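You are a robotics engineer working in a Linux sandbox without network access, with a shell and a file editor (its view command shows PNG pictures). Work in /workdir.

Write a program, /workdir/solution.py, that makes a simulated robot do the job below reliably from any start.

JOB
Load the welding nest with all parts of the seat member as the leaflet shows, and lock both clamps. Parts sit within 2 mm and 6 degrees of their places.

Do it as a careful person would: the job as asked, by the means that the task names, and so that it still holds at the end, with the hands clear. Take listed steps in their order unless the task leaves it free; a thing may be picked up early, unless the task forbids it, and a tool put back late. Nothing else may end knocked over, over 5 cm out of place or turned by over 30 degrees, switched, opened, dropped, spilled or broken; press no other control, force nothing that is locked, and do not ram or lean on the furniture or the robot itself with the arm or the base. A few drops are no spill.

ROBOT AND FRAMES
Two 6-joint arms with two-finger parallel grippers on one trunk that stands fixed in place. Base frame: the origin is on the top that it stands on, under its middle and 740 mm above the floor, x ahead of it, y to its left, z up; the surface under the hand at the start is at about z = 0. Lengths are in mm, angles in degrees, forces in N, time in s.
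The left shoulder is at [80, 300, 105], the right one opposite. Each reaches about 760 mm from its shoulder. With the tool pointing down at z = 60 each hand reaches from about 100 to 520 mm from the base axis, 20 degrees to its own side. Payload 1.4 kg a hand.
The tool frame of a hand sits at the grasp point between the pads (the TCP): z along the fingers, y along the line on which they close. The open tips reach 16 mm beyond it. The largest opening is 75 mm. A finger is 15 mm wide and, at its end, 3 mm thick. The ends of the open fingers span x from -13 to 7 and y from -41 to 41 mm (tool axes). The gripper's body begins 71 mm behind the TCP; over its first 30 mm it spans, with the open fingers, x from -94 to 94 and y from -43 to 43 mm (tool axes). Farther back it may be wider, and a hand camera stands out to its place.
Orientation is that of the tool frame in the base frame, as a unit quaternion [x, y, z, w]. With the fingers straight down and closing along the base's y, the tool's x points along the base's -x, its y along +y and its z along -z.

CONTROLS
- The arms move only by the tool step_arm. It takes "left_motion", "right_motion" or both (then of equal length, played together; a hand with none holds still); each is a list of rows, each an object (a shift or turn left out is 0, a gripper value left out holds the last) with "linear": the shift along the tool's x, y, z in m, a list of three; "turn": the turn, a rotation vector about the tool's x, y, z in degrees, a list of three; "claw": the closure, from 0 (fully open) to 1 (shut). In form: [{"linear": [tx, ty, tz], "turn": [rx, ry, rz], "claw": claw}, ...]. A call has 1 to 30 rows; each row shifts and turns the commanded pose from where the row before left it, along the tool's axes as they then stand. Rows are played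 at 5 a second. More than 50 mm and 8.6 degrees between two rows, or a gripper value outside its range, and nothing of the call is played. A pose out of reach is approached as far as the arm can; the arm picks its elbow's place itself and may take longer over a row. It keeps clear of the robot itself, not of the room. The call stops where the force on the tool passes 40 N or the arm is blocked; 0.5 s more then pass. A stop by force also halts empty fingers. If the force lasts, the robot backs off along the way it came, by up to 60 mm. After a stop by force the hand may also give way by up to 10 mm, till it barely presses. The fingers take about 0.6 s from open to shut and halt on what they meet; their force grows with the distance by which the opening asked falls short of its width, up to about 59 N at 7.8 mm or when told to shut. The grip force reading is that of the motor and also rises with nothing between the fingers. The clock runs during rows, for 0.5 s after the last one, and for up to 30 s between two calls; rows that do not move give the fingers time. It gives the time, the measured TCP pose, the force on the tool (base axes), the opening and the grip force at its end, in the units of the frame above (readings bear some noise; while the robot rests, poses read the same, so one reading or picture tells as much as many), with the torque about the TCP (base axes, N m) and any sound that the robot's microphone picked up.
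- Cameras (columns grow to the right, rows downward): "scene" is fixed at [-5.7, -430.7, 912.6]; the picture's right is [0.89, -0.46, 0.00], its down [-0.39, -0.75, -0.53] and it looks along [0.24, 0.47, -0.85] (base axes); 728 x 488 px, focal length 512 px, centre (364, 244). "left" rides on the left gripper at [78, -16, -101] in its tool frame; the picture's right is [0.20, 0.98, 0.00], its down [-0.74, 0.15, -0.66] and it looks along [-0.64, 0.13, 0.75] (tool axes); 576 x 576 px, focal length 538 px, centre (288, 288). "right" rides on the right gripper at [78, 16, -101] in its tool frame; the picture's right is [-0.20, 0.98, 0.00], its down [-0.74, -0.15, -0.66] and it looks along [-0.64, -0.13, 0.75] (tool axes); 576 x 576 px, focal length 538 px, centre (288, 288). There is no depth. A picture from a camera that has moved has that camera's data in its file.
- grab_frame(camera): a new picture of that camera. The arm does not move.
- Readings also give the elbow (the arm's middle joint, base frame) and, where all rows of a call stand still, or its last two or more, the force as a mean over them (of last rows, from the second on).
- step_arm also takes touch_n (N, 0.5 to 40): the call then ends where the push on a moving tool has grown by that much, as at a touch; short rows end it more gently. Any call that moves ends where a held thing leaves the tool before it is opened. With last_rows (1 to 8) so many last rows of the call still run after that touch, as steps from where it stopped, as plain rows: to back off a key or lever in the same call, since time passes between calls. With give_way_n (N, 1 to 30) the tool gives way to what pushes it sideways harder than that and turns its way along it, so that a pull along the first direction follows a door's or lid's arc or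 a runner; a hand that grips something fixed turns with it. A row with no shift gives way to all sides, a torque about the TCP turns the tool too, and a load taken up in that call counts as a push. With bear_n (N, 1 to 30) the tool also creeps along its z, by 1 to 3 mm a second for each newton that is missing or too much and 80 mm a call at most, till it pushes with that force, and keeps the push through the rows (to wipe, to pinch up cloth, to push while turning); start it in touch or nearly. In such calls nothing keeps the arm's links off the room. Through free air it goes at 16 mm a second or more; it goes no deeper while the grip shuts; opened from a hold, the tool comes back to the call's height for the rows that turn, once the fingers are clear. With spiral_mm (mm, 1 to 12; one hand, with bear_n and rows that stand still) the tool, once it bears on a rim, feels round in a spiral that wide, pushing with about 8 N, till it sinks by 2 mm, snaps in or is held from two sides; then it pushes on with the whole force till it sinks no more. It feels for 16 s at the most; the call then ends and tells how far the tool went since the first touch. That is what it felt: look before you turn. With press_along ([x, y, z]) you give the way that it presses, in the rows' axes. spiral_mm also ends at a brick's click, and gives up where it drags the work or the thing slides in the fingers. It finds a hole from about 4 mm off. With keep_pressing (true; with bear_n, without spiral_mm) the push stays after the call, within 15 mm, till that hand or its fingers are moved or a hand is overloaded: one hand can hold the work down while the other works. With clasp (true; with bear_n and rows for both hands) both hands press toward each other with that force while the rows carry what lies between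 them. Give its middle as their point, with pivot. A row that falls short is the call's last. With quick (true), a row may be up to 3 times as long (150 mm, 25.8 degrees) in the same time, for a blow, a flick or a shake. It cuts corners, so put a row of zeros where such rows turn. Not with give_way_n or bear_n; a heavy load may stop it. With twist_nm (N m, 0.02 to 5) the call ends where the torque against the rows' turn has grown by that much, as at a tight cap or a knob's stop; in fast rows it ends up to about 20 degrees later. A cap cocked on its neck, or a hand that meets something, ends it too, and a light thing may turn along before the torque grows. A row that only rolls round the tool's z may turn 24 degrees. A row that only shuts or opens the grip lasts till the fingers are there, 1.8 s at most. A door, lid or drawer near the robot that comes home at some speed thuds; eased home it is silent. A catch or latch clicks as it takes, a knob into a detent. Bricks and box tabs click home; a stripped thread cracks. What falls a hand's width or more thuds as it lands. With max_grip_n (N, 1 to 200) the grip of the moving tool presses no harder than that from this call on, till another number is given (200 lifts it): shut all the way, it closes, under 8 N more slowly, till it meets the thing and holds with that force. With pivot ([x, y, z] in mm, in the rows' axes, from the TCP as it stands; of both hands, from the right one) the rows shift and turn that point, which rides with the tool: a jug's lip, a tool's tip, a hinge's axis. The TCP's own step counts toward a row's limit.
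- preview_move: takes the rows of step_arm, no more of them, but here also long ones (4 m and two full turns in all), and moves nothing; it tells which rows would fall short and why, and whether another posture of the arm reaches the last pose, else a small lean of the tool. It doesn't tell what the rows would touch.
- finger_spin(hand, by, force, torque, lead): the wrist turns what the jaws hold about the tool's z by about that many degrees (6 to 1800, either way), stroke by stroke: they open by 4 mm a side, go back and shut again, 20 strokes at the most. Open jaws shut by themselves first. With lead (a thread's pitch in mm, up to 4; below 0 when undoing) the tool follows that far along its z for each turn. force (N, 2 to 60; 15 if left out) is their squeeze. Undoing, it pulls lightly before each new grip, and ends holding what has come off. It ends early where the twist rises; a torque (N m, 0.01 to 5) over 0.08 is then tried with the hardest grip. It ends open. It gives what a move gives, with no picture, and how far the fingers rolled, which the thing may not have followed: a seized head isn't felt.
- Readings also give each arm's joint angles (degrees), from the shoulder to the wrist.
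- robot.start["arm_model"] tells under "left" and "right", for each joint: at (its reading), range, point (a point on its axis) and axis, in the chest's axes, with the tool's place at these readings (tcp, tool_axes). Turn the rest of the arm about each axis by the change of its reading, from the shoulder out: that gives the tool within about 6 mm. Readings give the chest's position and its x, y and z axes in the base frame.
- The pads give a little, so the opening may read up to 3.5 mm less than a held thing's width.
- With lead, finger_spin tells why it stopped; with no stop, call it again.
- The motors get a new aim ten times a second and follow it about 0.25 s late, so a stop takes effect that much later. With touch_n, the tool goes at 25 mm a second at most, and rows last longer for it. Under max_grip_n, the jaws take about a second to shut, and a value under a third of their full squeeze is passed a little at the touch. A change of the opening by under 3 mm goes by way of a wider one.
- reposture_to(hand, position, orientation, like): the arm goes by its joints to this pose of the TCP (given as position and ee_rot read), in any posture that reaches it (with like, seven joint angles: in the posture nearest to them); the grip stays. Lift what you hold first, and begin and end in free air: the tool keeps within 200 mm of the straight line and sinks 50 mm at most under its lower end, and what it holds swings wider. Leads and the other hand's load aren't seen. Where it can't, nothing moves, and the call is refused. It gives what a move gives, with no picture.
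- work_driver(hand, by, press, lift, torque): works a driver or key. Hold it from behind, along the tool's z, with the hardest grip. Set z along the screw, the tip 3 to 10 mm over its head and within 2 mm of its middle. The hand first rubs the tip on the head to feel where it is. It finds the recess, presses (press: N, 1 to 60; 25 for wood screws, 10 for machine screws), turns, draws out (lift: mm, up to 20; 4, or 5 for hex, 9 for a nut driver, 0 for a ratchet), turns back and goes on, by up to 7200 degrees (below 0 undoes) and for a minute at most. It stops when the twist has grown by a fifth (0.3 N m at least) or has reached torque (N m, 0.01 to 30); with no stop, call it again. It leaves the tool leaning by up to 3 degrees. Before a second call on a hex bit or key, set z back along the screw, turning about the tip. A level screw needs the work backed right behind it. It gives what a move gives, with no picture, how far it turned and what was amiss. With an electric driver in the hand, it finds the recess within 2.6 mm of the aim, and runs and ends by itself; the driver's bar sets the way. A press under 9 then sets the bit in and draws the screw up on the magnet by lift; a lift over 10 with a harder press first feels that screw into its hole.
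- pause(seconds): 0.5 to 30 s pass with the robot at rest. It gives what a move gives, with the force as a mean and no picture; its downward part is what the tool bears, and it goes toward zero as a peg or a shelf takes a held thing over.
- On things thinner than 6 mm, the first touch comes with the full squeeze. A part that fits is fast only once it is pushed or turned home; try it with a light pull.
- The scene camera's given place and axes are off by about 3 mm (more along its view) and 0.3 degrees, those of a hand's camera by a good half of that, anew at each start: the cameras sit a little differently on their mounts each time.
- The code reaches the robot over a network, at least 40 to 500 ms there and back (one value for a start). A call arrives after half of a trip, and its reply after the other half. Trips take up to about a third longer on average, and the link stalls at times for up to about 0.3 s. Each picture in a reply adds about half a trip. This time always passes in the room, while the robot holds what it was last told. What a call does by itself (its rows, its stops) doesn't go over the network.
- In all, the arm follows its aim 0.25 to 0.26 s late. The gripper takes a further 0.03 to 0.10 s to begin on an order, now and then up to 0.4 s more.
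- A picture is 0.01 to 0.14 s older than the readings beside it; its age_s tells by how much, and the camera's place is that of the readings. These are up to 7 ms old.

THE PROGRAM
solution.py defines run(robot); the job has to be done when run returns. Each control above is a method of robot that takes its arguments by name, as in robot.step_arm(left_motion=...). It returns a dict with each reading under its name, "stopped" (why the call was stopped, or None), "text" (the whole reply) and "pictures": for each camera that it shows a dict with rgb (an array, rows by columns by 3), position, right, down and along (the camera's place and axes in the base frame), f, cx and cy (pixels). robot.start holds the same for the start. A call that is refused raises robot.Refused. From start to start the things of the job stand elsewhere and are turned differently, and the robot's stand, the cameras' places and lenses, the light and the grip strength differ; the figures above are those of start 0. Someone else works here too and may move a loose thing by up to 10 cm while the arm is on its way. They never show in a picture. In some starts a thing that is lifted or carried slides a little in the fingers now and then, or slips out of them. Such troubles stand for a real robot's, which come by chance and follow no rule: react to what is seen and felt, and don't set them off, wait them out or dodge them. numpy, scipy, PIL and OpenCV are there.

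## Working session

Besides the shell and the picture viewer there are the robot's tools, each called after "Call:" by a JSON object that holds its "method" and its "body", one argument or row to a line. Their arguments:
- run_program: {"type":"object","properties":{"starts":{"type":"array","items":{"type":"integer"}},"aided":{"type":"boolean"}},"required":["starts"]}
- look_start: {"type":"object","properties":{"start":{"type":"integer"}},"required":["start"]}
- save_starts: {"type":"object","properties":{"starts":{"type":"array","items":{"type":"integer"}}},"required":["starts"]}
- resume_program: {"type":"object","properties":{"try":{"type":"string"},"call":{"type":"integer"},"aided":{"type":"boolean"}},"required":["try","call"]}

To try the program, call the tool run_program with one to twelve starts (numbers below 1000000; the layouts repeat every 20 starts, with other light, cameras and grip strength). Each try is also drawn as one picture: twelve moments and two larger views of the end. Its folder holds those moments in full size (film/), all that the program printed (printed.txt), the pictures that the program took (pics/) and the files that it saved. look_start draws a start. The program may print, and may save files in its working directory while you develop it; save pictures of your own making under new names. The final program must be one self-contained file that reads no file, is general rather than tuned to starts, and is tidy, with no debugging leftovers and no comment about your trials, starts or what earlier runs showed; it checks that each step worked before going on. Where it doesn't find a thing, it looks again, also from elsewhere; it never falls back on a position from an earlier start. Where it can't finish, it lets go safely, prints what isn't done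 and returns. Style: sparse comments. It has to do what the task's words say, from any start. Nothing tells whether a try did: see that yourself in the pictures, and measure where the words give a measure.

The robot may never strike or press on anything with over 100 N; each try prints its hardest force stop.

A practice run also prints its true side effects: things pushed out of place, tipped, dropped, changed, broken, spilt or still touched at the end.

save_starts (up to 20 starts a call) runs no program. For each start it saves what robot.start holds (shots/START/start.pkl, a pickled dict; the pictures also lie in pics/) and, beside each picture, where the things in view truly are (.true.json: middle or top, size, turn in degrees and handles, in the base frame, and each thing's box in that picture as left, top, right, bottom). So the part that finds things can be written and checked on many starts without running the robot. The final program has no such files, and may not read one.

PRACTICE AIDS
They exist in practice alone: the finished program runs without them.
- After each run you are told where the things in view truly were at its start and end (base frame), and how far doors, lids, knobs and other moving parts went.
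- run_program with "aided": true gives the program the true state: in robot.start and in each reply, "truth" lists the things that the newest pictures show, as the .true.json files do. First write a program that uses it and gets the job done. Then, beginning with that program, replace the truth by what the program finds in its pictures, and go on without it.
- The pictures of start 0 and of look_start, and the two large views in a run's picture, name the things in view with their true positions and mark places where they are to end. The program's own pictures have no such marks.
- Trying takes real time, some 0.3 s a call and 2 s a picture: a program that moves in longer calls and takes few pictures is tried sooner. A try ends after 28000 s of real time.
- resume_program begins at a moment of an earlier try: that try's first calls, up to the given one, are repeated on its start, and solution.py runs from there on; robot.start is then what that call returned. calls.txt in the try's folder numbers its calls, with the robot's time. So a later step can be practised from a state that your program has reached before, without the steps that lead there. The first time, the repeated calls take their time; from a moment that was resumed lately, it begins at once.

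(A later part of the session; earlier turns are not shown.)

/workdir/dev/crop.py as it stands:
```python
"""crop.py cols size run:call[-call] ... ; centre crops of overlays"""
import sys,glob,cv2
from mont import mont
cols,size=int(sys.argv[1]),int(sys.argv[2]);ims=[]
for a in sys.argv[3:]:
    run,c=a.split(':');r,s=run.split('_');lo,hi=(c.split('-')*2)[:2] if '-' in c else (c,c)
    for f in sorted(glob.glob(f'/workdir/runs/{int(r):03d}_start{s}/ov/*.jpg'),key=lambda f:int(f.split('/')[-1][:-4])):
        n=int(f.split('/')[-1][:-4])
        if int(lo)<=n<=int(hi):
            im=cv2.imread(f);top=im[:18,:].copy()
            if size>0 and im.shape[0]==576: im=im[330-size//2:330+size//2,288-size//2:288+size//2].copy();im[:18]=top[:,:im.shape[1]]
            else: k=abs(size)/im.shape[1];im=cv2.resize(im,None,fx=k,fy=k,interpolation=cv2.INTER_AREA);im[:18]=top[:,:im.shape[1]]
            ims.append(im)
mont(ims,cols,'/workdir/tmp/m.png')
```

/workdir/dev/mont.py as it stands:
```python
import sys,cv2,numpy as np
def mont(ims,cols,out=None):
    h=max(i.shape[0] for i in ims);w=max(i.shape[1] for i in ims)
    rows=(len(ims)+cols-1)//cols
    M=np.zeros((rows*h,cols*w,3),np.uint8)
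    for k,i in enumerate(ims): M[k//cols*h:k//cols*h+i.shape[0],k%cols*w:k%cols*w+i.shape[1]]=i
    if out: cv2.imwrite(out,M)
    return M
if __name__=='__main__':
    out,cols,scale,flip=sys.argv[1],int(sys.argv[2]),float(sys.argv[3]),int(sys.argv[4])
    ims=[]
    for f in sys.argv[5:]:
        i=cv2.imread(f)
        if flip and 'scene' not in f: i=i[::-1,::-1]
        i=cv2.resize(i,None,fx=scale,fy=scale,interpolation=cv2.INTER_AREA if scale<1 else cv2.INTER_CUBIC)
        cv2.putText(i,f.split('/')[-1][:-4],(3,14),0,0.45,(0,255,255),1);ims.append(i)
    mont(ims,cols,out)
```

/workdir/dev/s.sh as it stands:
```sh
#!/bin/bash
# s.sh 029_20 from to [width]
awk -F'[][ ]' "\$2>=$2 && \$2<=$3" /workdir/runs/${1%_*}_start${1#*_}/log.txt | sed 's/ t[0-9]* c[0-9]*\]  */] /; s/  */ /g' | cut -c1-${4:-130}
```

```bash
cd /workdir; python3 dev/crop.py 3 -560 34_383:120-130 34_383:159 34_383:188; cat src/c_vision.py
```

```text
# ---------------------------------------------------------------- fitting models to pictures

def chroma(rgb):
    rgb = np.asarray(rgb, np.float32)
    r, g, b = rgb[..., 0], rgb[..., 1], rgb[..., 2]
    return np.stack([r - g, b - (r + g) / 2], -1) / (r + g + b + 20)[..., None]


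class View:
    """A picture with its camera; blind marks the pixels where something is in the way."""

    def __init__(self, picture, pose=None):
        self.rgb = np.asarray(picture['rgb'], np.float32)
        self.height, self.width = self.rgb.shape[:2]
        self.f, self.centre = picture['f'], np.array([picture['cx'], picture['cy']]) - 0.5
        axes = Rotation.from_matrix(np.c_[picture['right'], picture['down'], picture['along']])
        self.pose = frame(axes.as_matrix(), picture['position']) if pose is None else pose
        self.blind = np.zeros((self.height, self.width), bool)
        self.cache = {}

    def project(self, points):
        local = (points - self.pose[:3, 3]) @ self.pose[:3, :3]
        return self.f * local[..., :2] / np.maximum(local[..., 2:], 1) + self.centre

    def rays(self, pixels):
        flat = (np.asarray(pixels, float) - self.centre) / self.f
        return flat @ self.pose[:3, :2].T + self.pose[:3, 2]

    def on_plane(self, pixels, z):
        rays = self.rays(pixels)
        return self.pose[:3, 3] + rays * (z - self.pose[2, 3]) / np.minimum(rays[..., 2:], -1e-3)

    def shows(self, pixels, border=4):
        u, v = np.rint(pixels).astype(int).T
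        inside = (u >= border) & (v >= border) & (u < self.width - border) & (v < self.height - border)
        return inside & ~self.blind[v.clip(0, self.height - 1), u.clip(0, self.width - 1)]

    def cover(self, points, grow=0):
        """Mark what lies behind the hull of these points as unseen."""
        points = points[(points - self.pose[:3, 3]) @ self.pose[:3, 2] > 10]
        if len(points) > 2:
            hull = cv2.convexHull(np.rint(self.project(points)).astype(np.int32))
            cv2.fillConvexPoly(self.blind.view(np.uint8), hull, 1)
            cv2.polylines(self.blind.view(np.uint8), [hull], True, 1, 2 * grow + 1)

    def cast(self, pixels, bodies):
        """Depth and material of the first thing on each pixel's ray."""
        depth, material = np.full(len(pixels), 1e5), np.full(len(pixels), TABLE)
        rays = self.rays(pixels)
        u, v = pixels.T

        def covered(points):
            outline = self.project(points)
            (u0, v0), (u1, v1) = outline.min(0), outline.max(0)
            return np.flatnonzero((u >= u0) & (u <= u1) & (v >= v0) & (v <= v1))

        for body, T in bodies:
            if not len(covered(apply(T, body.points))):
                continue
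            eye, local = apply(inv(T), self.pose[:3, 3]), rays @ T[:3, :3]
            for solid in body.solids:
                near = covered(apply(T, solid.points))
                if not len(near):
                    continue
                slope = local[near] @ solid.planes[:, :3].T + 1e-12
                t = -(solid.planes[:, :3] @ eye + solid.planes[:, 3]) / slope
                enter, leave = np.where(slope < 0, t, 0).max(1), np.where(slope > 0, t, 1e6).min(1)
                hit = (enter < leave) & (enter < depth[near]) & (leave > 0)
                depth[near[hit]], material[near[hit]] = enter[hit], solid.material
        return depth, material

    def slopes(self, blur):
        """Steps of brightness and of the two chroma channels along columns and rows."""
        if blur not in self.cache:
            soft = cv2.GaussianBlur(self.rgb, (0, 0), blur)
            layers = np.dstack([np.log(soft.sum(2) + 40), chroma(soft)])
            gain = 2.5 * math.hypot(blur, 1.0) / 8
            both = [cv2.Sobel(layers, cv2.CV_32F, k, 1 - k, scale=gain) for k in (1, 0)]
            self.cache[blur] = np.dstack(both) * ~self.blind[..., None]
        return self.cache[blur]


class Outline:
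    """Points on the edges of a body that a view should show, with the colour step across each."""

    def __init__(self, view, body, T, others=(), spacing=5.0):
        self.view = view
        eye = apply(inv(T), view.pose[:3, 3])
        e = body.edges
        front = [((eye - e[:, :3]) * e[:, k:k + 3]).sum(1) > 0 for k in (6, 9)]
        e = e[(front[0] != front[1]) | (front[0] & (e[:, 12] > 0))]
        a, along = e[:, :3], e[:, 3:6] - e[:, :3]
        sight = a + along / 2 - eye
        length = np.minimum(view.f * norm(np.cross(along, sight), 1) / (sight ** 2).sum(1), 900)
        length *= np.minimum(1, body.long_edge / norm(along, 1)) ** 0.7
        ends = np.cumsum(length)
        marks = np.arange(spacing / 2, ends[-1], spacing)
        which = np.searchsorted(ends, marks)
        points = a[which] + along[which] * (1 - (ends[which] - marks) / length[which])[:, None]
        ahead = points + 0.1 * unit(along[which])
        pixels = view.project(apply(T, points))
        depth = (apply(T, points) - view.pose[:3, 3]) @ view.pose[:3, 2]
        keep = view.cast(pixels, [(body, T)])[0] > depth - 0.7
        self.possible = max(1, keep.sum())
        keep &= view.shows(pixels) & (depth > 30)
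        keep[keep] = view.cast(pixels[keep], others)[0] > depth[keep] - 3
        points, ahead, pixels, depth = points[keep], ahead[keep], pixels[keep], depth[keep]
        normals = unit(view.project(apply(T, ahead)) - pixels)[:, ::-1] * (1, -1)
        beside = np.vstack([pixels + 1.5 * normals, pixels - 1.5 * normals])
        beyond, materials = (x.reshape(2, -1) for x in view.cast(beside, [(body, T), *others]))
        keep = (beyond.min(0) > depth - 25) & ((materials[0] != materials[1]) | SHEET[materials[0]])
        self.points, self.ahead, self.normals = points[keep], ahead[keep], normals[keep]
        self.materials = materials[:, keep]
        self.step = TINTS[self.materials[0]] - TINTS[self.materials[1]]
        size = norm(self.step, 1)
        glossy = body.solids[0].material == YELLOW
        self.probe = ((1 + glossy) * self.step / np.maximum(size, 0.03)[:, None] ** 2).astype(np.float32)
        self.glare = np.float32([glossy, -glossy]) @ (self.materials == YELLOW)
        self.coloured = np.float32(np.interp(size, [0, 0.02, 0.06, 0.1], [0, 0.35, 0.35, 0.65 if glossy else 0.9]))

    def __len__(self):
        return len(self.points)

    def evidence(self, slopes, normals, pick=slice(None)):
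        """How much the slopes (..., points, 6) look like each point's edge, from -1 to 1."""
        across = slopes[..., :3] * normals[:, :1] + slopes[..., 3:] * normals[:, 1:]
        along = slopes[..., 0] * normals[:, 1] - slopes[..., 3] * normals[:, 0]
        bright = np.maximum(np.abs(across[..., 0]) - np.abs(along), 0) ** 2
        tint = 1.6 * (across[..., 1] * self.probe[pick, 0] + across[..., 2] * self.probe[pick, 1])
        tint = np.clip(np.maximum(tint, 3 * across[..., 0] * self.glare[pick] - 1), -1, 1)
        return (1 - self.coloured[pick]) * bright / (bright + 0.005) + self.coloured[pick] * tint

    def scores(self, T, moves, blur, most=160):
        view = self.view
        pick = np.linspace(0, len(self) - 1, min(most, len(self))).astype(int)
        M = inv(view.pose) @ T
        turns = (M[:3, :3] @ rot(moves[:, 3:])).astype(np.float32)
        local = turns @ self.points[pick].T.astype(np.float32) + apply(M, moves[:, :3]).astype(np.float32)[..., None]
        scale = np.float32(view.f) / np.maximum(local[:, 2], 1)
        u = (local[:, 0] * scale + np.float32(view.centre[0] + 0.5)).astype(int).clip(0, view.width - 1)
        v = (local[:, 1] * scale + np.float32(view.centre[1] + 0.5)).astype(int).clip(0, view.height - 1)
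        slopes = view.slopes(blur).reshape(-1, 6).take(v * view.width + u, 0)
        return self.evidence(slopes, self.normals[pick].astype(np.float32), pick).mean(1)

    def match(self, T, reach):
        """Edges near each point: their offsets and weights, and how a nudge of T moves the point."""
        view = self.view
        pixels = view.project(apply(T, self.points))
        normals = unit(view.project(apply(T, self.ahead)) - pixels)[:, ::-1] * (1, -1)
        steps = np.arange(-reach, reach + 0.1, 0.5)
        grid = (pixels + steps[:, None, None] * normals).astype(np.float32)
        worth = self.evidence(cv2.remap(view.slopes(1.0), grid, None, cv2.INTER_LINEAR), normals)
        if 'soft' not in view.cache:
            view.cache['soft'] = cv2.GaussianBlur(view.rgb, (0, 0), 0.7) @ OPPONENT
        side = (1.5 * normals[:, ::-1] * (1, -1)).astype(np.float32)
        profile = sum(cv2.remap(view.cache['soft'], grid + k * side, None, cv2.INTER_CUBIC,
                                borderMode=cv2.BORDER_REPLICATE) for k in (-1, 0, 1))
        change = ndimage.gaussian_filter1d(profile, 1.0, 0, order=1, mode='nearest') ** 2
        strength = np.sqrt(change[..., 0] * (1 - self.coloured) ** 2 + change[..., 1:].sum(2))
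        before, here, after = strength[:-2], strength[1:-1], strength[2:]
        peak = (here > before) & (here >= after)
        offsets = steps[1:-1, None] + 0.25 * peak * (after - before) / np.maximum(2 * here - before - after, 1e-6)
        weights = peak * np.maximum(worth[1:-1], 0) ** 2 * np.sqrt(here / (strength.max(0) + 1e-6))
        moved = [view.project(apply(nudge(T, d), self.points)) for d in 0.01 * np.eye(6)]
        return offsets, weights, 100 * ((np.array(moved) - pixels) * normals).sum(2).T


class Fit:
    def __init__(self, pose, score=0.0, share=0.0, count=0, information=np.zeros((6, 6))):
        self.pose, self.score, self.share, self.count, self.information = pose, score, share, count, information


def nearest_edges(offsets, weights, expected, spread):
    odds = weights * np.exp(-0.5 * ((offsets - expected) / spread) ** 2)
    total = odds.sum(0) + 1e-9
    return (odds * offsets).sum(0) / total, total / (total + 0.08)


def polish(view, body, T, centre, stiffness, others=(), spacing=4.0):
    """Pull a nearly right pose onto the edges, against a spring that ties it to centre."""
    for spreads in ((2.5, 2.0, 1.5, 1.2), (1.2, 0.9, 0.7, 0.7, 0.7)):
        outline = Outline(view, body, T, others, spacing)
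        if len(outline) < 8:
            return Fit(T)
        offsets, weights, J = outline.match(T, 3 * math.ceil(spreads[0]))
        d, away = np.zeros(6), gap(centre, T)
        for spread in spreads:
            target, trust = nearest_edges(offsets, weights, J @ d, spread)
            weighted = J.T * trust / (0.7 ** 2 * max(1, trust.sum() / 60))
            information = weighted @ J
            d = np.linalg.solve(information + stiffness, weighted @ target - stiffness @ away)
        T = nudge(T, d)
    score = outline.scores(T, np.zeros((1, 6)), 1.0, 2000)[0]
    return Fit(T, math.sqrt(max(score, 0) * trust.mean()), len(outline) / outline.possible, len(outline), information)


def locate(view, body, T, spread, others=(), spacing=4.0, tries=1500, keep=3, start=None):
    """Find a body near pose T; spread is the covariance of T, or six standard deviations."""
    spread = np.asarray(spread, float)
    covariance = (np.diag(spread ** 2) if spread.ndim == 1 else spread) + 1e-6 * np.eye(6)
    root, stiffness = np.linalg.cholesky(covariance), np.linalg.inv(covariance)
    if start is not None:
        return polish(view, body, start, T, stiffness, others, spacing)
    outline = Outline(view, body, T, others, spacing)
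    if len(outline) < 8:
        return Fit(T)
    pixels = view.project(apply(T, outline.points))
    flow = np.array([(view.project(apply(nudge(T, 0.01 * d), outline.points)) - pixels).ravel() for d in root.T]) * 100
    gains, ways = np.linalg.eigh(flow @ flow.T / len(outline))
    random = np.random.default_rng(0)
    draws = random.normal(size=(tries, 6)) * random.uniform(0.3, 1.6, (tries, 1))
    size = norm(pixels.std(0))
    for blur in [b for b in (5.0, 2.5) if b < min(math.sqrt(gains[-1]), size / 4)] + [1.0]:
        jitter = ways * np.minimum(0.6, 1.2 * blur / np.sqrt(np.abs(gains) + 1e-9))
        for _ in range(2):
            value = outline.scores(T, draws @ root.T, blur) - 0.002 * (draws ** 2).sum(1)
            best = distinct(draws[np.argsort(-value)[:200]], ways * np.sqrt(np.abs(gains)), 1.5 * blur, 12)
            draws = np.vstack([best, np.repeat(best, 30, 0) + random.normal(size=(30 * len(best), 6)) @ jitter.T])
    starts = distinct(best, ways * np.sqrt(np.abs(gains)), 3.0, keep)
    fits = [polish(view, body, nudge(T, root @ s), T, stiffness, others, spacing) for s in starts]
    return max(fits, key=lambda f: f.score - 0.002 * gap(T, f.pose) @ stiffness @ gap(T, f.pose))


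def distinct(draws, metric, apart, most):
    places, free, kept = draws @ metric, np.ones(len(draws), bool), []
    while free.any() and len(kept) < most:
        kept.append(free.argmax())
        free &= norm(places - places[kept[-1]], 1) > apart
    return draws[kept]
```

View /workdir/tmp/m.png

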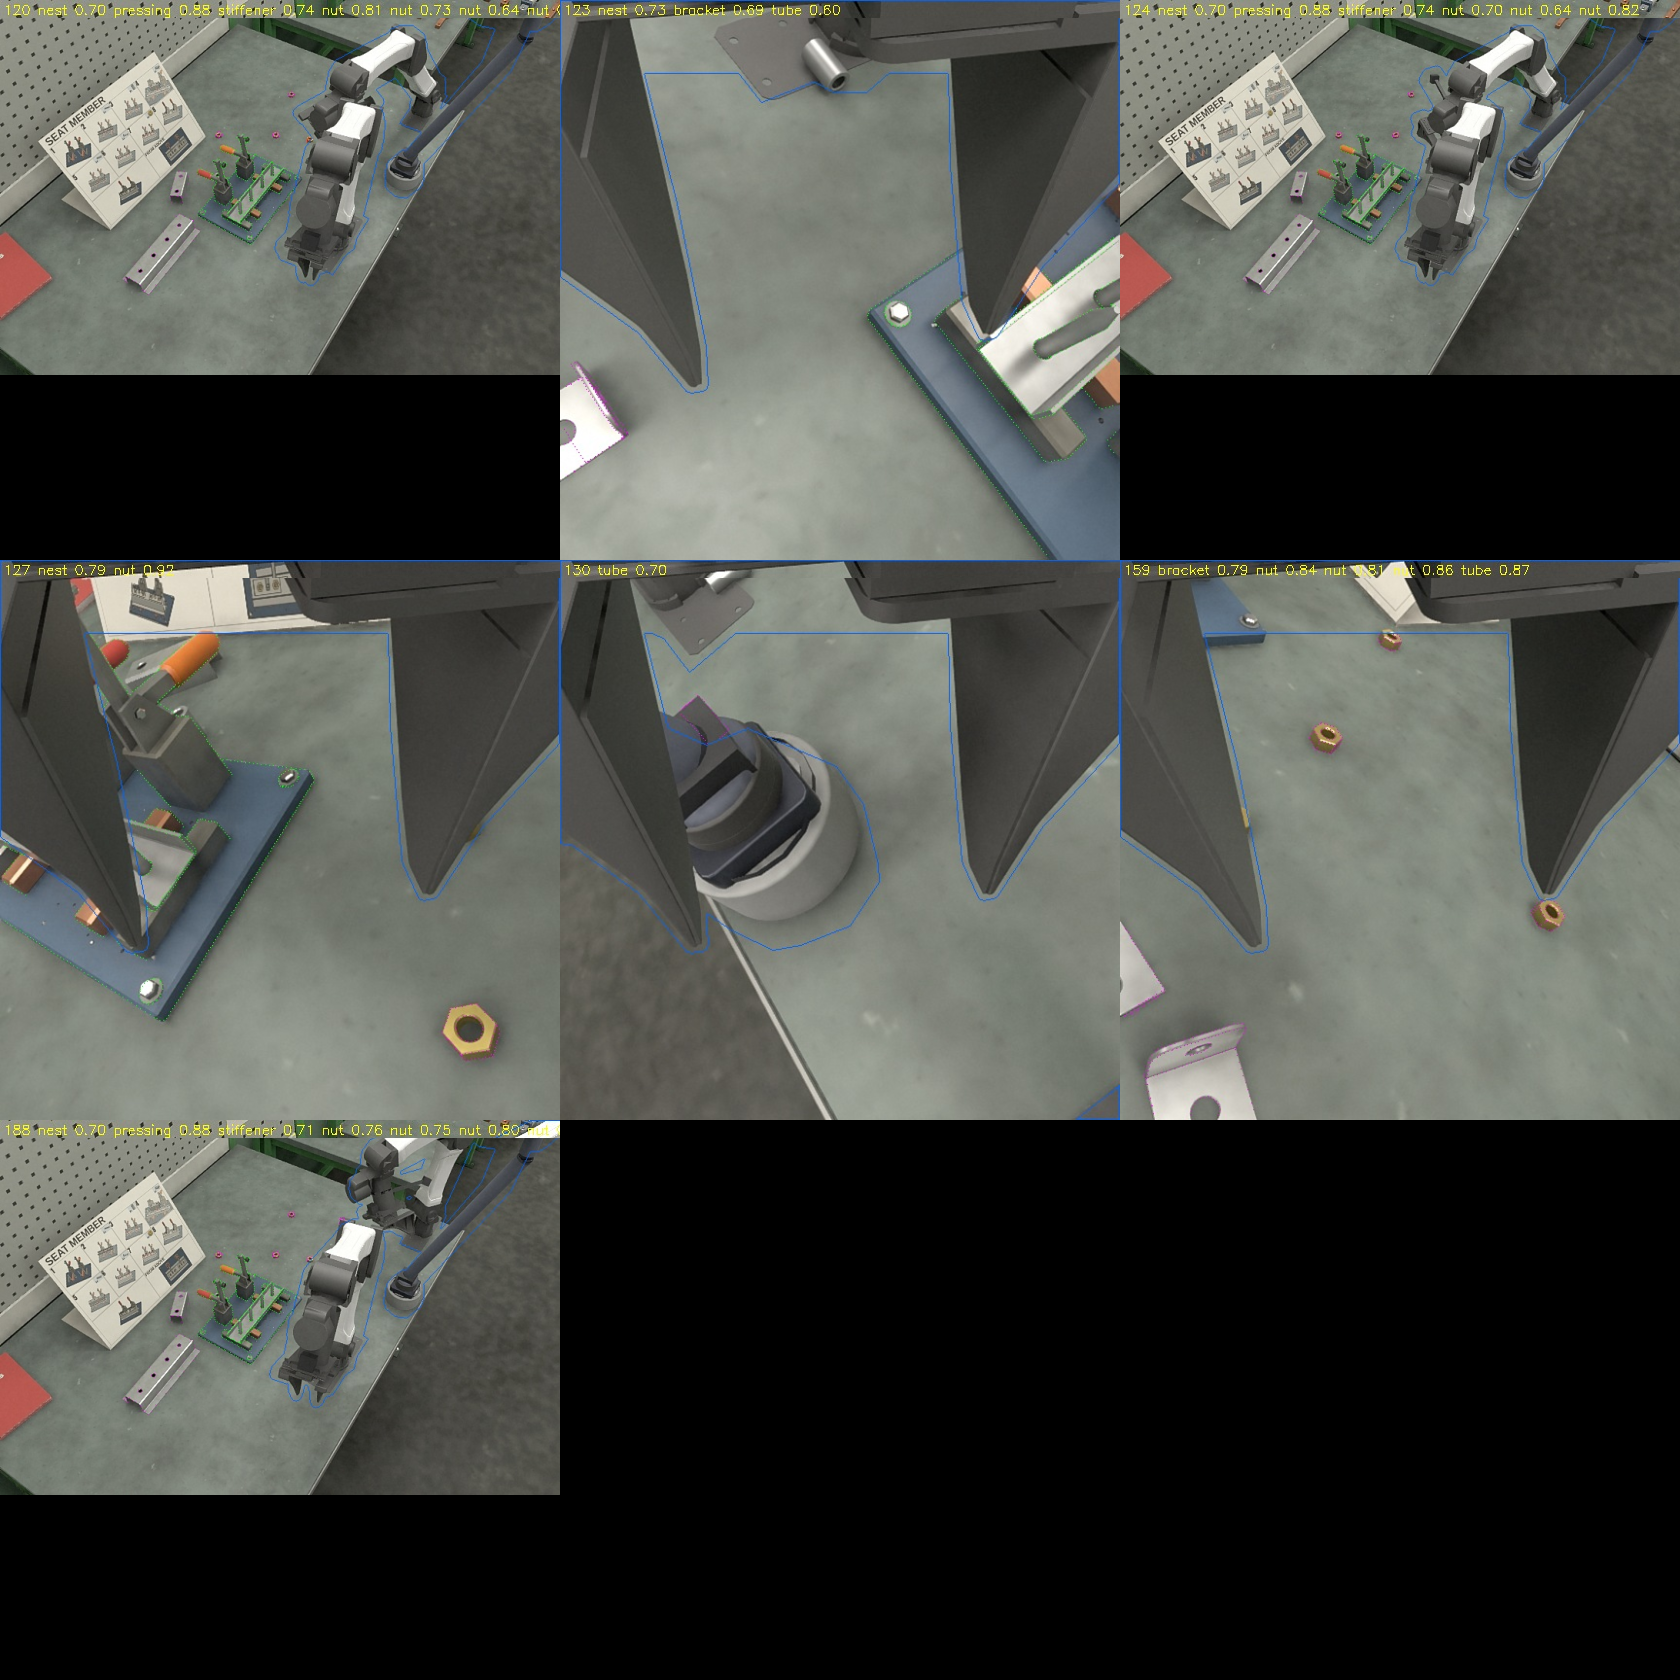

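```bash
cd /workdir; for d in runs/02[5-9]_* runs/03[0-4]_*; do n=$(grep -c "slipped out\|left the tool" $d/printed.txt); m=$(grep -c "Trying" $d/printed.txt); echo -n "$(basename $d | sed s/_start/_/):$n/$m "; done; echo; for s in 383 666 948 1517; do echo == $s; cut -c1-90 runs/033_start$s/printed.txt | uniq -c; done; python3 dev/crop.py 5 330 34_666:224-226 34_666:252-268 34_666:300-313 34_666:335-346
```

```text
025_11:0/0 025_12:0/0 025_13:0/0 025_14:0/0 025_15:0/0 025_16:0/0 025_19:0/0 025_5:0/0 025_9:0/0 026_0:0/0 026_1:0/0 026_4:0/0 026_6:0/0 027_22:0/0 027_23:0/0 027_27:0/0 027_8:0/0 028_11:0/0 028_15:0/0 028_19:0/0 029_20:0/0 029_21:0/0 029_24:0/0 029_25:0/0 029_26:0/0 029_28:0/0 029_29:0/0 029_30:0/0 029_31:0/0 029_32:0/0 030_30:0/0 031_33:0/0 031_34:0/0 031_35:0/0 031_36:0/0 031_37:0/0 031_38:0/0 031_39:0/0 031_42:0/0 031_43:0/0 031_47:0/0 032_16:0/0 033_100:0/1 033_1091:0/1 033_1235:0/0 033_1376:0/0 033_1517:1/1 033_1659:0/2 033_241:0/0 033_383:0/3 033_524:0/2 033_666:0/5 033_807:0/3 033_948:0/7 034_383:1/8 034_524:1/3 034_666:1/17 034_948:0/2 
== 383
      3 Trying again: the crush tube is not where it was.
      1 All parts are loaded and both clamps are locked.
== 666
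      1 Trying again: the crush tube is not where it was.
      1 Trying again: the way to the yellow weld nut is blocked.
      3 Trying again: the yellow weld nut is not where it was.
      1 All parts are loaded and both clamps are locked.
== 948
      5 Trying again: the crush tube is not where it was.
      2 Trying again: the yellow weld nut is not where it was.
      1 All parts are loaded and both clamps are locked.
== 1517
      1 Trying again: stopped in row 9 (left hand): the held thing left the tool; the commanded po
      1 All parts are loaded and both clamps are locked.
```

View /workdir/tmp/m.png

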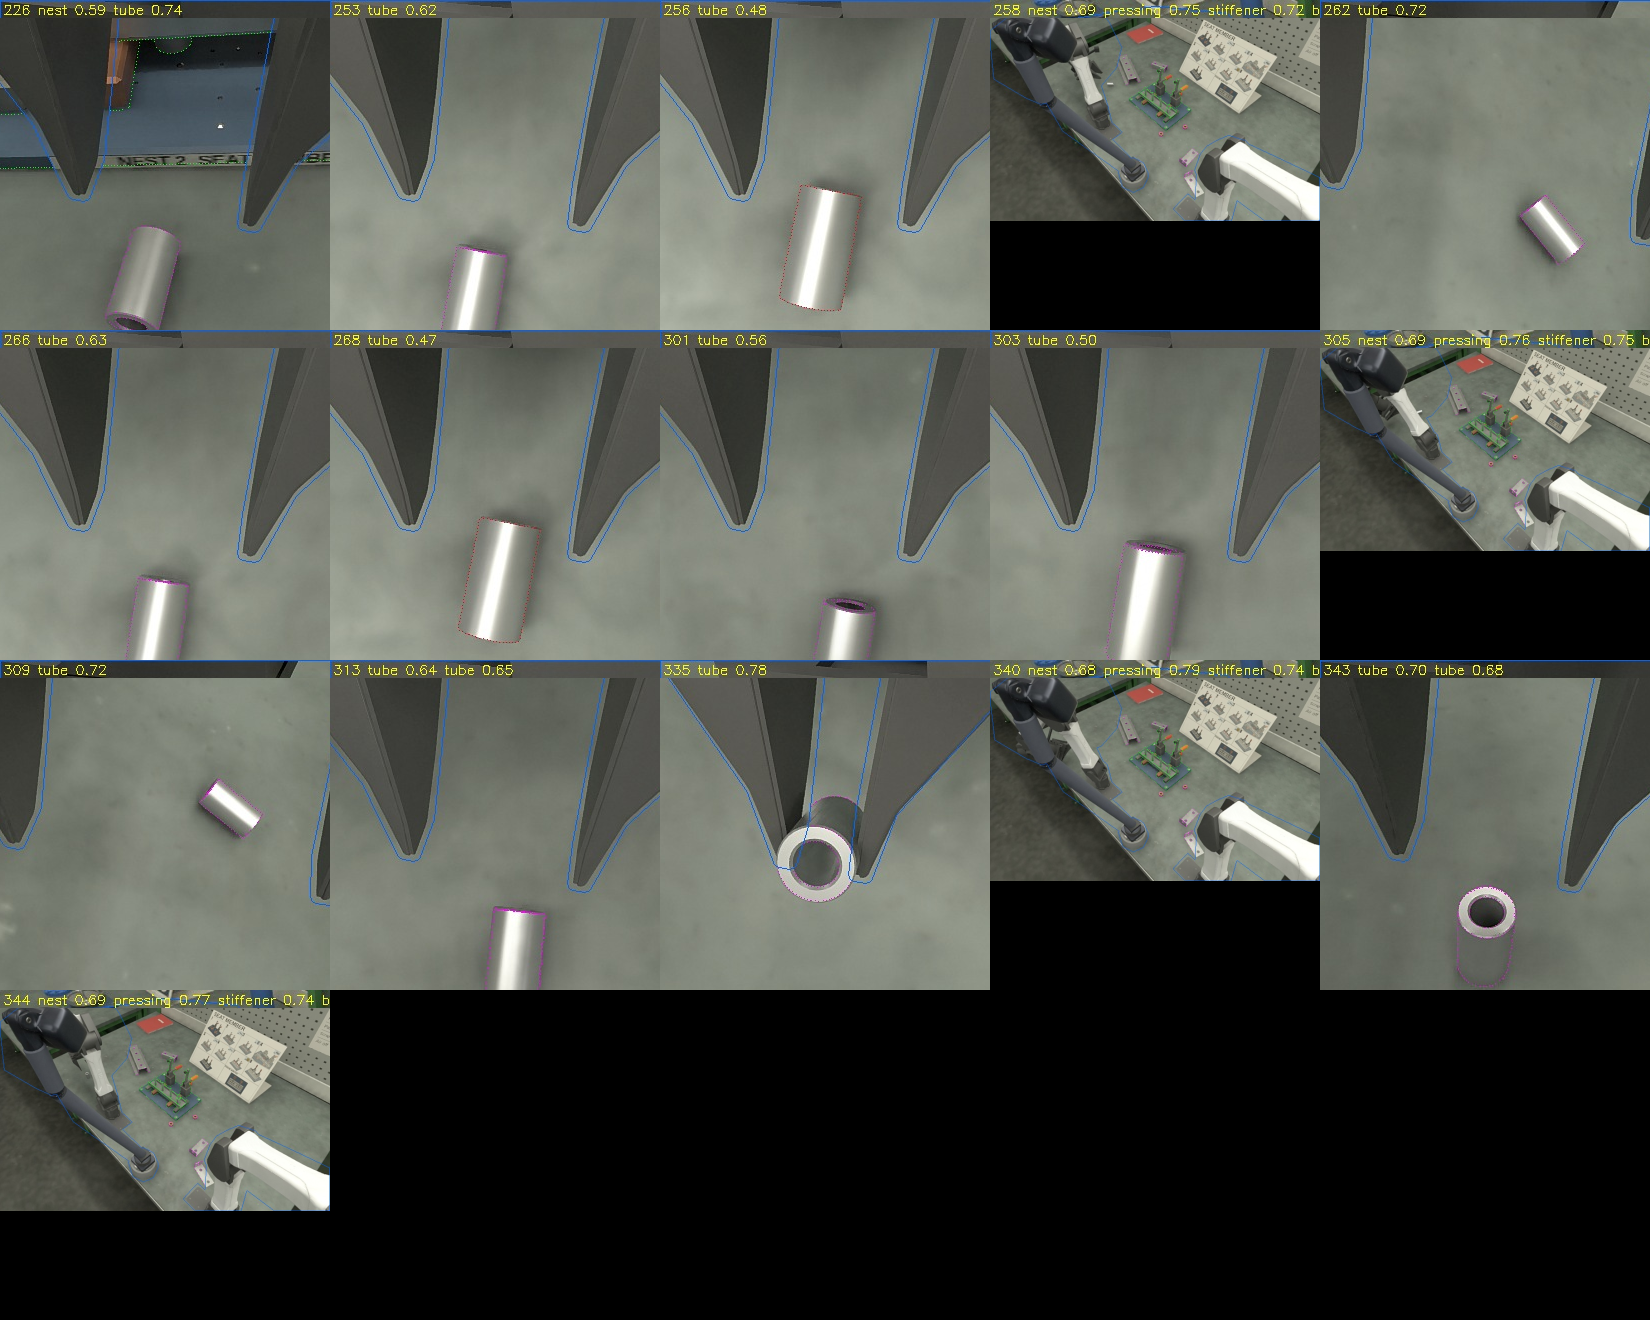

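```bash
cd /workdir; for d in runs/01[5-9]_* runs/02[0-9]_* runs/03[0-4]_*; do [ -f $d/log.txt ] || continue; k=$(awk '/FETCH/{k=$NF} /TROUBLE in (fetch|deliver).*(slipped|left the tool)/{printf "%s ",k}' $d/log.txt); p=$(grep -c " PICK" $d/log.txt); echo -n "$(basename $d | sed s/_start/_/)($p):$k| "; done; echo; cat runs/029_*/log.txt runs/031_*/log.txt runs/034_*/log.txt | grep "TROUBLE in \(fetch\|deliver\|swing\)" | sed 's/.* : //' | cut -c1-60 | sort | uniq -c | sort -rn; cat src/a_geom.py | sed -n 1,176p
```

```text
015_1(3):| 016_0(14):pressing | 016_1(13):| 016_4(13):| 016_6(17):| 017_0(0):| 018_0(0):| 019_3(23):| 019_6(16):pressing nut | 019_7(10):| 019_8(14):| 020_17(0):| 020_18(12):| 020_3(11):| 020_7(12):| 021_10(13):| 021_11(8):| 021_17(12):| 021_2(12):| 021_5(1):channel | 021_9(5):| 022_11(0):| 023_11(0):| 024_9(0):| 025_11(4):tube | 025_12(13):channel tube | 025_13(12):| 025_14(13):| 025_15(13):| 025_16(14):| 025_19(5):stiffener | 025_5(11):| 025_9(14):bracket | 026_0(5):channel tube tube | 026_1(28):channel tube stiffener pressing bracket nut nut | 026_4(22):channel tube stiffener pressing bracket nut | 026_6(5):tube tube | 027_22(21):tube tube nut nut | 027_23(29):channel tube pressing bracket bracket nut nut nut nut | 027_27(19):stiffener pressing bracket bracket nut nut | 027_8(25):stiffener pressing nut nut nut | 028_11(15):tube | 028_15(14):stiffener | 028_19(13):| 029_20(14):| 029_21(14):| 029_24(13):bracket | 029_25(11):| 029_26(11):| 029_28(15):| 029_29(12):| 029_30(12):| 029_31(14):pressing | 029_32(11):| 031_33(13):| 031_34(12):| 031_35(13):| 031_36(14):| 031_37(12):| 031_38(13):| 031_39(13):| 031_42(12):bracket | 031_43(11):| 031_47(14):| 032_16(2):| 034_383(4):tube | 034_524(13):bracket | 034_666(22):tube | 034_948(15):| 
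     25 the crush tube is not where it was
     14 the yellow weld nut is not where it was
      3 the seat bracket is not where it was
      3 the crush tube does not go onto the pins
      3 stopped in row 11 (left hand): the held thing left the tool;
      2 the way to the yellow weld nut is blocked
      2 the flanged pressing is not where it was
      1 the seat bracket does not go onto the pins
      1 the orange clamp has moved
      1 the narrow channel is not where it was
      1 the fingers missed the crush tube
      1 stopped in row 9 (left hand): the held thing left the tool; 
      1 stopped in row 10 (left hand): the held thing left the tool;
      1 a part slipped out
"""Load the seat member into the welding nest and lock both clamps.

Lengths are in mm and angles in degrees; poses are 4 x 4 matrices.
"""
import contextlib
import copy
import functools
import itertools
import math

import cv2
import numpy as np
from scipy import ndimage
from scipy.linalg import block_diag
from scipy.sparse.csgraph import dijkstra
from scipy.spatial import ConvexHull, cKDTree
from scipy.spatial.transform import Rotation

cv2.setNumThreads(1)


# ---------------------------------------------------------------- geometry

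def rx(a):
    c, s = math.cos(math.radians(a)), math.sin(math.radians(a))
    return np.array([[1, 0, 0], [0, c, -s], [0, s, c]])


def ry(a):
    c, s = math.cos(math.radians(a)), math.sin(math.radians(a))
    return np.array([[c, 0, s], [0, 1, 0], [-s, 0, c]])


def rz(a):
    c, s = math.cos(math.radians(a)), math.sin(math.radians(a))
    return np.array([[c, -s, 0], [s, c, 0], [0, 0, 1]])


def rot(v):
    return Rotation.from_rotvec(np.radians(v)).as_matrix()


def rotvec(R):
    return np.degrees(Rotation.from_matrix(R).as_rotvec())


def frame(R=None, p=(0, 0, 0)):
    T = np.eye(4)
    if R is not None:
        T[:3, :3] = R
    T[:3, 3] = p
    return T


def shift(x, y, z):
    return frame(p=(x, y, z))


def back(T, distance):
    return T @ shift(0, 0, -distance)


def up(T, height):
    return shift(0, 0, height) @ T


def inv(T):
    return frame(T[:3, :3].T, -T[:3, :3].T @ T[:3, 3])


def apply(T, points):
    return np.asarray(points, float) @ T[:3, :3].T + T[:3, 3]


def nudge(T, d):
    return T @ frame(rot(d[3:]), d[:3])


def gap(A, B):
    """The shift and turn, in A's axes, that take A to B."""
    D = inv(A) @ B
    return np.r_[D[:3, 3], rotvec(D[:3, :3])]


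def yaw_of(T):
    return math.degrees(math.atan2(T[1, 0], T[0, 0]))


def norm(v, axis=None):
    return np.linalg.norm(v, axis=axis)


def least(options):
    return min(options, key=lambda option: option[0])


def unit(v):
    return v / (np.linalg.norm(v, axis=-1, keepdims=True) + 1e-12)


def swivel(a, b):
    """The rotation vector of the shortest turn from one direction to another."""
    axis = np.cross(np.add(a, (0, 1e-6, 0)), b)
    return unit(axis) * math.degrees(math.atan2(norm(axis), np.dot(a, b)))


def off_segment(points, a, b):
    t = np.clip((points - a) @ (b - a) / ((b - a) @ (b - a)), 0, 1)
    return norm(points - a - t[:, None] * (b - a), 1)


def box(x, y, z, bevel=0):
    corners = np.array(list(itertools.product(x, y, z)), float)
    inward = bevel * np.sign(corners.mean(0) - corners)
    return np.vstack([corners + inward * (1 - axis) for axis in np.eye(3)]) if bevel else corners


def turned(profile, x=0, y=0, sides=16):
    a = np.arange(sides) * 2 * np.pi / sides
    return np.vstack([np.c_[x + r * np.cos(a), y + r * np.sin(a), np.full(sides, z)] for r, z in profile])


class Solid:
    """A convex piece with its face planes and edges (both ends, both faces' normals)."""

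    def __init__(self, points, material):
        points = np.asarray(points, float)
        hull = ConvexHull(points)
        self.points, self.material = points[hull.vertices], material
        self.planes = hull.equations[np.unique(hull.equations.round(4), axis=0, return_index=True)[1]]
        self.edges = []
        for face, (corners, others) in enumerate(zip(hull.simplices, hull.neighbors)):
            for k, other in enumerate(others):
                n1, n2 = hull.equations[face, :3], hull.equations[other, :3]
                if other > face and n1 @ n2 < 0.9999:
                    self.edges.append((points[corners[k - 1]], points[corners[k - 2]], n1, n2))


class Body:
    """Convex solids, and round holes given as (centre, normal, radius). Long edges count less in a fit."""

    def __init__(self, solids, holes=(), crease=55, long_edge=500):
        self.solids, self.long_edge = solids, long_edge
        shared = {}
        for solid in solids:
            for p, q, *normals in solid.edges:
                shared.setdefault(tuple(sorted([tuple(p.round(3)), tuple(q.round(3))])), []).extend(normals)
        edges = []
        for (p, q), normals in shared.items():
            outer = [n for n in normals if all(n @ m > -0.9999 for m in normals)]
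            if len(outer) >= 2 and outer[0] @ outer[1] < 0.9999:
                edges.append(np.r_[p, q, outer[0], outer[1], outer[0] @ outer[1] < math.cos(math.radians(crease))])
        for centre, normal, radius in holes:
            side = unit(np.cross(normal, (1, 2, 3)))
            a = np.linspace(0, 2 * np.pi, 25)[:, None]
            ring = centre + radius * (np.cos(a) * side + np.sin(a) * np.cross(normal, side))
            edges += [np.r_[p, q, normal, normal, 1] for p, q in zip(ring, ring[1:])]
        self.edges = np.array(edges)
        self.points = np.vstack([s.points for s in solids])
        self.low, self.high = self.points.min(0), self.points.max(0)
        dots = np.vstack([np.linspace(e[:3], e[3:6], 2 + int(norm(e[3:6] - e[:3]) / 7)) for e in self.edges])
        self.cloud = dots[np.unique(np.rint(dots / 3), axis=0, return_index=True)[1]]

    def distance(self, points):
        """A lower bound of each point's distance from the body; negative inside."""
        return np.min([(points @ s.planes[:, :3].T + s.planes[:, 3]).max(1) for s in self.solids], 0)

    def joined(self, other, T):
        both = copy.copy(self)
        e, R = other.edges, T[:3, :3]
        moved = np.c_[apply(T, e[:, :3]), apply(T, e[:, 3:6]), e[:, 6:9] @ R.T, e[:, 9:12] @ R.T, e[:, 12]]
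        both.solids = self.solids + [Solid(apply(T, s.points), s.material) for s in other.solids]
        both.edges = np.vstack([self.edges, moved])
        both.points = np.vstack([self.points, apply(T, other.points)])
        both.cloud = np.vstack([self.cloud, apply(T, other.cloud)])
        return both
```

```bash
cd /workdir; dev/s.sh 034_948 110 175 150 | grep -v "anchor\|see nest"; echo; dev/s.sh 034_948 615 660 150 | grep -v "anchor\|see nest"; echo;  dev/s.sh 034_666 725 830 150 | grep -v "anchor\|see nest\|lever"
```

```text
[110] at [312.5 215.4 110.1] err [ 0.8 -0.9 -0.5] [-0. -0.1 -0.2] F [ 2.9 -1.5 1.9] w 16.6
[111] at [311.8 215.9 106.3] err [ 0.1 -0.6 -0.6] [ 0.1 0. -0.1] F [ 3. -3.2 2.5] w 16.6
[112] at [311.2 216.1 97.8] err [-0.6 -0.6 0.9] [-0. 0.1 -0.1] F [ 2.3 -3.3 2.4] w 16.6
[113] at [311.1 216.2 87.5] err [-0.7 -0.4 0.3] [-0.1 -0.1 -0.1] F [-1.4 -0.7 2.3] w 16.6
[114] at [310.8 216.2 76.3] err [-0.9 -0.4 -0.6] [ 0. 0.2 -0.2] F [-0.4 -0.8 2.6] w 16.6
[115] at [311.1 216.1 66.8] err [-0.5 -0.1 -0.1] [-0. 0. -0.1] F [-0.8 -0.6 2.1] w 16.6
[116] at [311. 216.1 62.5] err [-0.7 -0.3 -0.1] [-0. 0.1 -0. ] F [-0.2 -0.4 2.6] w 16.6
[117] see tube 0.65 n65 d [-0.6 -0.1 0.7 0.3 0.1 0. ] 
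[120] see tube 0.64 n83 d [-0.1 -0.1 -0.1 -0.6 -0.7 -0.1] 
[120] SEAT tube [-0.1 -0. -0.1 -0.2 -0.3 0. ]
[120] LOAD crush tube 
[120] FETCH crush tube 
[121] review scene [1, 2, 1, 1, 2, 4] doubt 712
[121] plan tube [453.2 254.6 -0. -0. -0. -3.8] 72 left w18 square cost 9 at [ 6. 0. 31.] z [-6.2 0. -7.9] q [-26.7 47.4 -16.2 75.6 36.6 67.7] give 105
[125] review left [1, 2, 1, 1, 2, 4] doubt 701
[125] PICK left 
[126] settle 1.3/2.5 in 0
[127] TROUBLE in pick : the crush tube is not where it was
[127] TROUBLE in fetch : the crush tube is not where it was
[127] RECOVER
[133] see lever 0.25 n63 d [ 0.2 -2. 0.1 -0. -6.2 0.7] 
[133] see lever 0.28 n63 d [-1.2 -2.1 1. 0. 8.8 0.6] 
[133] see lever 0.10 n81 d [-0.9 1. 0.5 -0. 8.8 -0.3] 
[133] see lever 0.24 n83 d [ -0.1 -2.7 -0.1 0.3 -13.7 0.4] 
[133] see lever 0.25 n86 d [-0.2 -2.7 0.3 0.2 -0.7 0.3] 
[133] clamp orange clamp False 98.0 truth []
[136] see lever 0.76 n72 d [ 0.3 -0.1 -0.1 0. -1.2 -0.1] 
[136] clamp orange clamp True 98.0 truth []
[136] FETCH crush tube 
[137] review scene [1, 1, 1, 1, 2, 4] doubt 999
[140] see bracket 0.81 n120 d [ 0. 0.1 -5.4 -0.2 -0.4 0.1] 
[140] review left [1, 1, 1, 1, 2, 4] doubt 806
[141] see bracket 0.00 n0 d [-0.1 -0. -0.8 -0. 0.4 -0. ] 
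[141] review scene NEW tube(453,254;0.74) [1, 2, 1, 1, 2, 4] doubt 799
[141] plan tube [453.5 254.1 -0. -0. -0. 3. ] 125 left w18 cost 16 at [ 7. 0. 39.] z [-6.9 0. -7.2] q [-29.1 44.2 -8.9 70.5 43.8 72.6] give 99
[146] see tube 0.54 n35 d [-1.1 0.6 -0.9 -1.2 0.1 -0.1] 
[146] review left [1, 2, 1, 1, 2, 4] doubt 800
[146] PICK left 
[147] settle 1.0/2.5 in 0
[150] settle 1.2/1.5 in 1
[153] settle 0.9/1.2 in 2
[154] width 17.4 7
[155] width 16.6
[157] see tube 0.88 n60 d [-3. 2.5 -7.1 4.2 5.8 -0. ] 
[162] see lever 0.24 n63 d [-2. -2.5 0.6 -0. -4.1 0.8] 
[162] see lever 0.27 n70 d [ 1.5 -2.4 -0. 0.2 8. 0.8] 
[162] see lever 0.31 n95 d [ -3.8 -2.9 -0.7 0.8 -21.5 0.5] 
[162] see lever 0.31 n92 d [ -4. -2.6 2.1 0.2 -18.1 0.1] 
[162] see lever 0.28 n95 d [-3.3 -2.6 2.6 0.1 -3.9 0.1] 
[162] clamp orange clamp False 98.0 truth []
[166] see lever 0.77 n69 d [ 0.4 -0. 0. 0. -1.3 -0.1] 
[166] clamp orange clamp True 98.0 truth []
[166] DELIVER left 
[166] stop [200. 40. 0. 0. 0. 60.]
[166] SET_DOWN left 
[169] see tube 0.88 n61 d [-0.3 0.1 -2.4 0.2 0.7 0. ] 
[170] settle 2.2/2.5 in 0
[173] FETCH crush tube 
[174] review scene [1, 2, 1, 1, 2, 4] doubt 806
[174] plan tube [203.5 42.6 0. -0. 0. 60.4] 1 left w18 square cost 0 at [-1. 0. 31.] z [ 1.4 0. -9.9] q [-60.1 10.8 23.3 47.8 1.9 5.2] give 0

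[615] see lever 0.24 n44 d [-0.3 0.9 0.1 -0.1 1. -0.4] 
[615] see lever 0.19 n78 d [ -1.7 -1. 0.6 -0. -34.4 1. ] 
[615] see lever 0.18 n78 d [ 3. -0.3 0.3 -0.2 -20.3 0.4] 
[615] see lever 0.17 n82 d [-0.2 -0.8 0.1 0.1 -9. 0.1] 
[615] see lever 0.17 n81 d [-0.3 -0.9 -0.2 0. 6.3 -0. ] 
[615] clamp red clamp False 98.0 truth []
[618] see lever 0.50 n9 d [-0.7 -0.5 0.5 0.1 17.2 0.2] 
[618] see lever 0.26 n32 d [ 0. 0.1 0.1 -0. 25.3 -0. ] 
[618] see lever 0.16 n62 d [ 0.1 1.7 0.5 -0.2 13.8 -0.5] 
[618] see lever 0.16 n64 d [ 0.3 1.7 0.9 -0.2 28.6 -0.4] 
[618] clamp red clamp False 98.0 truth []
[622] see lever 0.51 n8 d [-0.1 0.2 0.2 -0. 22.7 -0. ] 
[622] see lever 0.02 n49 d [ 0.1 0.2 0.4 0. 22.4 -0. ] 
[622] see lever 0.00 n58 d [-0. -0. 0. 0. 0. 0.] 
[622] clamp red clamp False 98.0 truth []
[622] FETCH yellow weld nut 
[623] see bracket 0.38 n35 d [ 8.7 -36.3 33.8 0.1 -1.7 -0.3] 
[623] review scene [1, 2, 1, 1, 3, 4] doubt 729
[623] plan nut [323.7 142.5 -0. -0. -0. 50.7] 43 left w19 square cost 2 at [ 2. 0. 19.] z [-2.8 0. -9.6] q [-38.8 33.1 0.4 70.1 10. 34.7] give 0
[628] see nut 0.83 n84 d [ 1.1 -1.8 -7.7 -5.4 -0.6 7.8] 
[628] review left [1, 2, 1, 1, 3, 4] doubt 728
[628] TROUBLE in fetch : the yellow weld nut is not where it was
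[628] RECOVER
[633] clamp red clamp False 98.0 truth []
[633] see lever 0.20 n64 d [-0.4 0.2 -0.1 0. -3.4 -0.1] 
[633] see lever 0.17 n65 d [-0.4 -0.9 0.4 -0.1 9.8 0.3] 
[633] see lever 0.23 n58 d [ 0.6 0.1 -0.1 -0. 26.3 0. ] 
[633] see lever 0.01 n93 d [ 0. -0.1 -0. 0. -2.6 0. ] 
[633] see lever 0.01 n90 d [-0. 0.2 0. -0. 2.3 -0. ] 
[633] clamp orange clamp False 98.0 truth []
[636] clamp red clamp False 98.0 truth []
[636] see lever 0.78 n68 d [ 0.2 -0.3 -0. -0. -1.2 -0. ] 
[636] clamp orange clamp True 98.0 truth []
[639] clamp red clamp False 98.0 truth []
[639] FETCH yellow weld nut 
[640] review scene [1, 2, 1, 1, 3, 4] doubt 725
[640] plan nut [324.3 142.9 -0.1 -0.1 -0. 57.8] 50 left w22 cost 6 at [ 0. 0. 18.] z [ 0. 0. -10.] q [-36.6 18.6 17.4 54.1 1.6 61.1] give 99
[644] see nut 0.91 n98 d [-0.8 0.4 -2.2 0.7 1.5 -0.4] 
[644] review left [1, 2, 1, 1, 3, 4] doubt 725
[644] PICK left 
[645] settle 1.2/2.5 in 0
[647] settle 1.1/1.5 in 0
[650] settle 0.6/0.8 in 2
[651] width 21.1 7
[652] width 20.3
[654] see nut 0.86 n100 d [-0.1 0. -0.8 0.4 -0.3 0.9] 
[659] see lever 0.20 n80 d [ -0. 3.1 0.3 -0.2 -14.4 -1.2] 
[659] see lever 0.24 n78 d [-2.9 2. -0.3 -0.1 8.7 -0.5] 
[659] see lever 0.23 n83 d [-1.9 2.8 -1.2 -0. 23. -0.5] 
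[659] see lever 0.08 n88 d [ 1.3 0.2 -0.8 0.2 -1.4 -0.1] 
[659] clamp red clamp False 98.0 truth []

[728] see nut 0.87 n97 d [ 1.9 0.9 -2.1 0.3 -0.9 -5.2] 
[728] see bracket 0.00 n0 d [-0.3 3. -0.4 0.1 0. -0.1] 
[728] review left [1, 3, 1, 1, 2, 4] doubt 539
[728] PICK left 
[729] settle 2.0/2.5 in 0
[730] see nut 0.86 n125 d [ 1.6 1.7 -1.9 0.4 -0.8 0.5] 
[737] settle 2.9/1.5 in 6
[738] see nut 0.83 n130 d [ 1.6 1.6 -1.5 0.1 -1.2 -0.4] 
[748] settle 4.1/0.8 in 10
[748] TROUBLE in pick : the way to the yellow weld nut is blocked
[748] TROUBLE in fetch : the way to the yellow weld nut is blocked
[748] RECOVER
[756] clamp red clamp True 98.0 truth []
[756] clamp orange clamp False 98.0 truth []
[759] clamp orange clamp True 98.0 truth []
[759] FETCH yellow weld nut 
[760] review scene [1, 3, 1, 1, 2, 4] doubt 539
[760] plan nut [478.7 181.9 -0.1 0. -0.1 24.1] 136 left w22 cost 16 at [-4. 0. 21.] z [ 4.2 -0. -9.1] q [ -9.6 44.1 -23.3 72.2 -25.8 71.6] give 99
[766] see nut 0.82 n64 d [-1.8 -1.8 -0.8 -0.2 1.1 1.3] 
[766] review left [1, 3, 1, 1, 2, 4] doubt 538
[766] PICK left 
[769] settle 1.3/2.5 in 2
[770] see nut 0.85 n121 d [ 0.1 -2.7 -0.9 -0.6 0.8 0.1] 
[781] settle 7.1/1.5 in 10
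[781] TROUBLE in pick : the way to the yellow weld nut is blocked
[781] TROUBLE in fetch : the way to the yellow weld nut is blocked
[781] RECOVER
[789] clamp red clamp True 98.0 truth []
[789] clamp orange clamp False 98.0 truth []
[792] clamp orange clamp True 98.0 truth []
[792] FETCH yellow weld nut 
[793] review scene [1, 3, 1, 1, 2, 4] doubt 539
[793] plan nut [478.1 179.5 -0.1 -0. -0. 25.3] 145 left w22 cost 9 at [-3. -3. 19.] z [ 2.9 2.9 -9.1] q [-10.7 44.9 -24.6 78.5 -24.4 101.9] give 99
[801] see nut 0.85 n87 d [-2.4 -1. -1.1 1.2 -0.4 -0.1] 
[801] review left [1, 3, 1, 1, 2, 4] doubt 535
[801] PICK left 
[802] settle 1.1/2.5 in 0
[803] see nut 0.83 n121 d [ 0.2 -0. -0.7 -0.6 0.4 -1.3] 
[809] settle 1.2/1.5 in 5
[810] see nut 0.79 n131 d [-0.6 1. -0.2 -0.6 0.8 -0.4] 
[820] settle 1.5/0.8 in 10
[821] width 18.9 7
[822] width 17.9
[824] see nut 0.78 n92 d [ -0.9 -1.7 1.4 -2. 0.7 -15.7] 
[829] clamp red clamp False 98.0 truth []
[829] clamp orange clamp False 98.0 truth []
```

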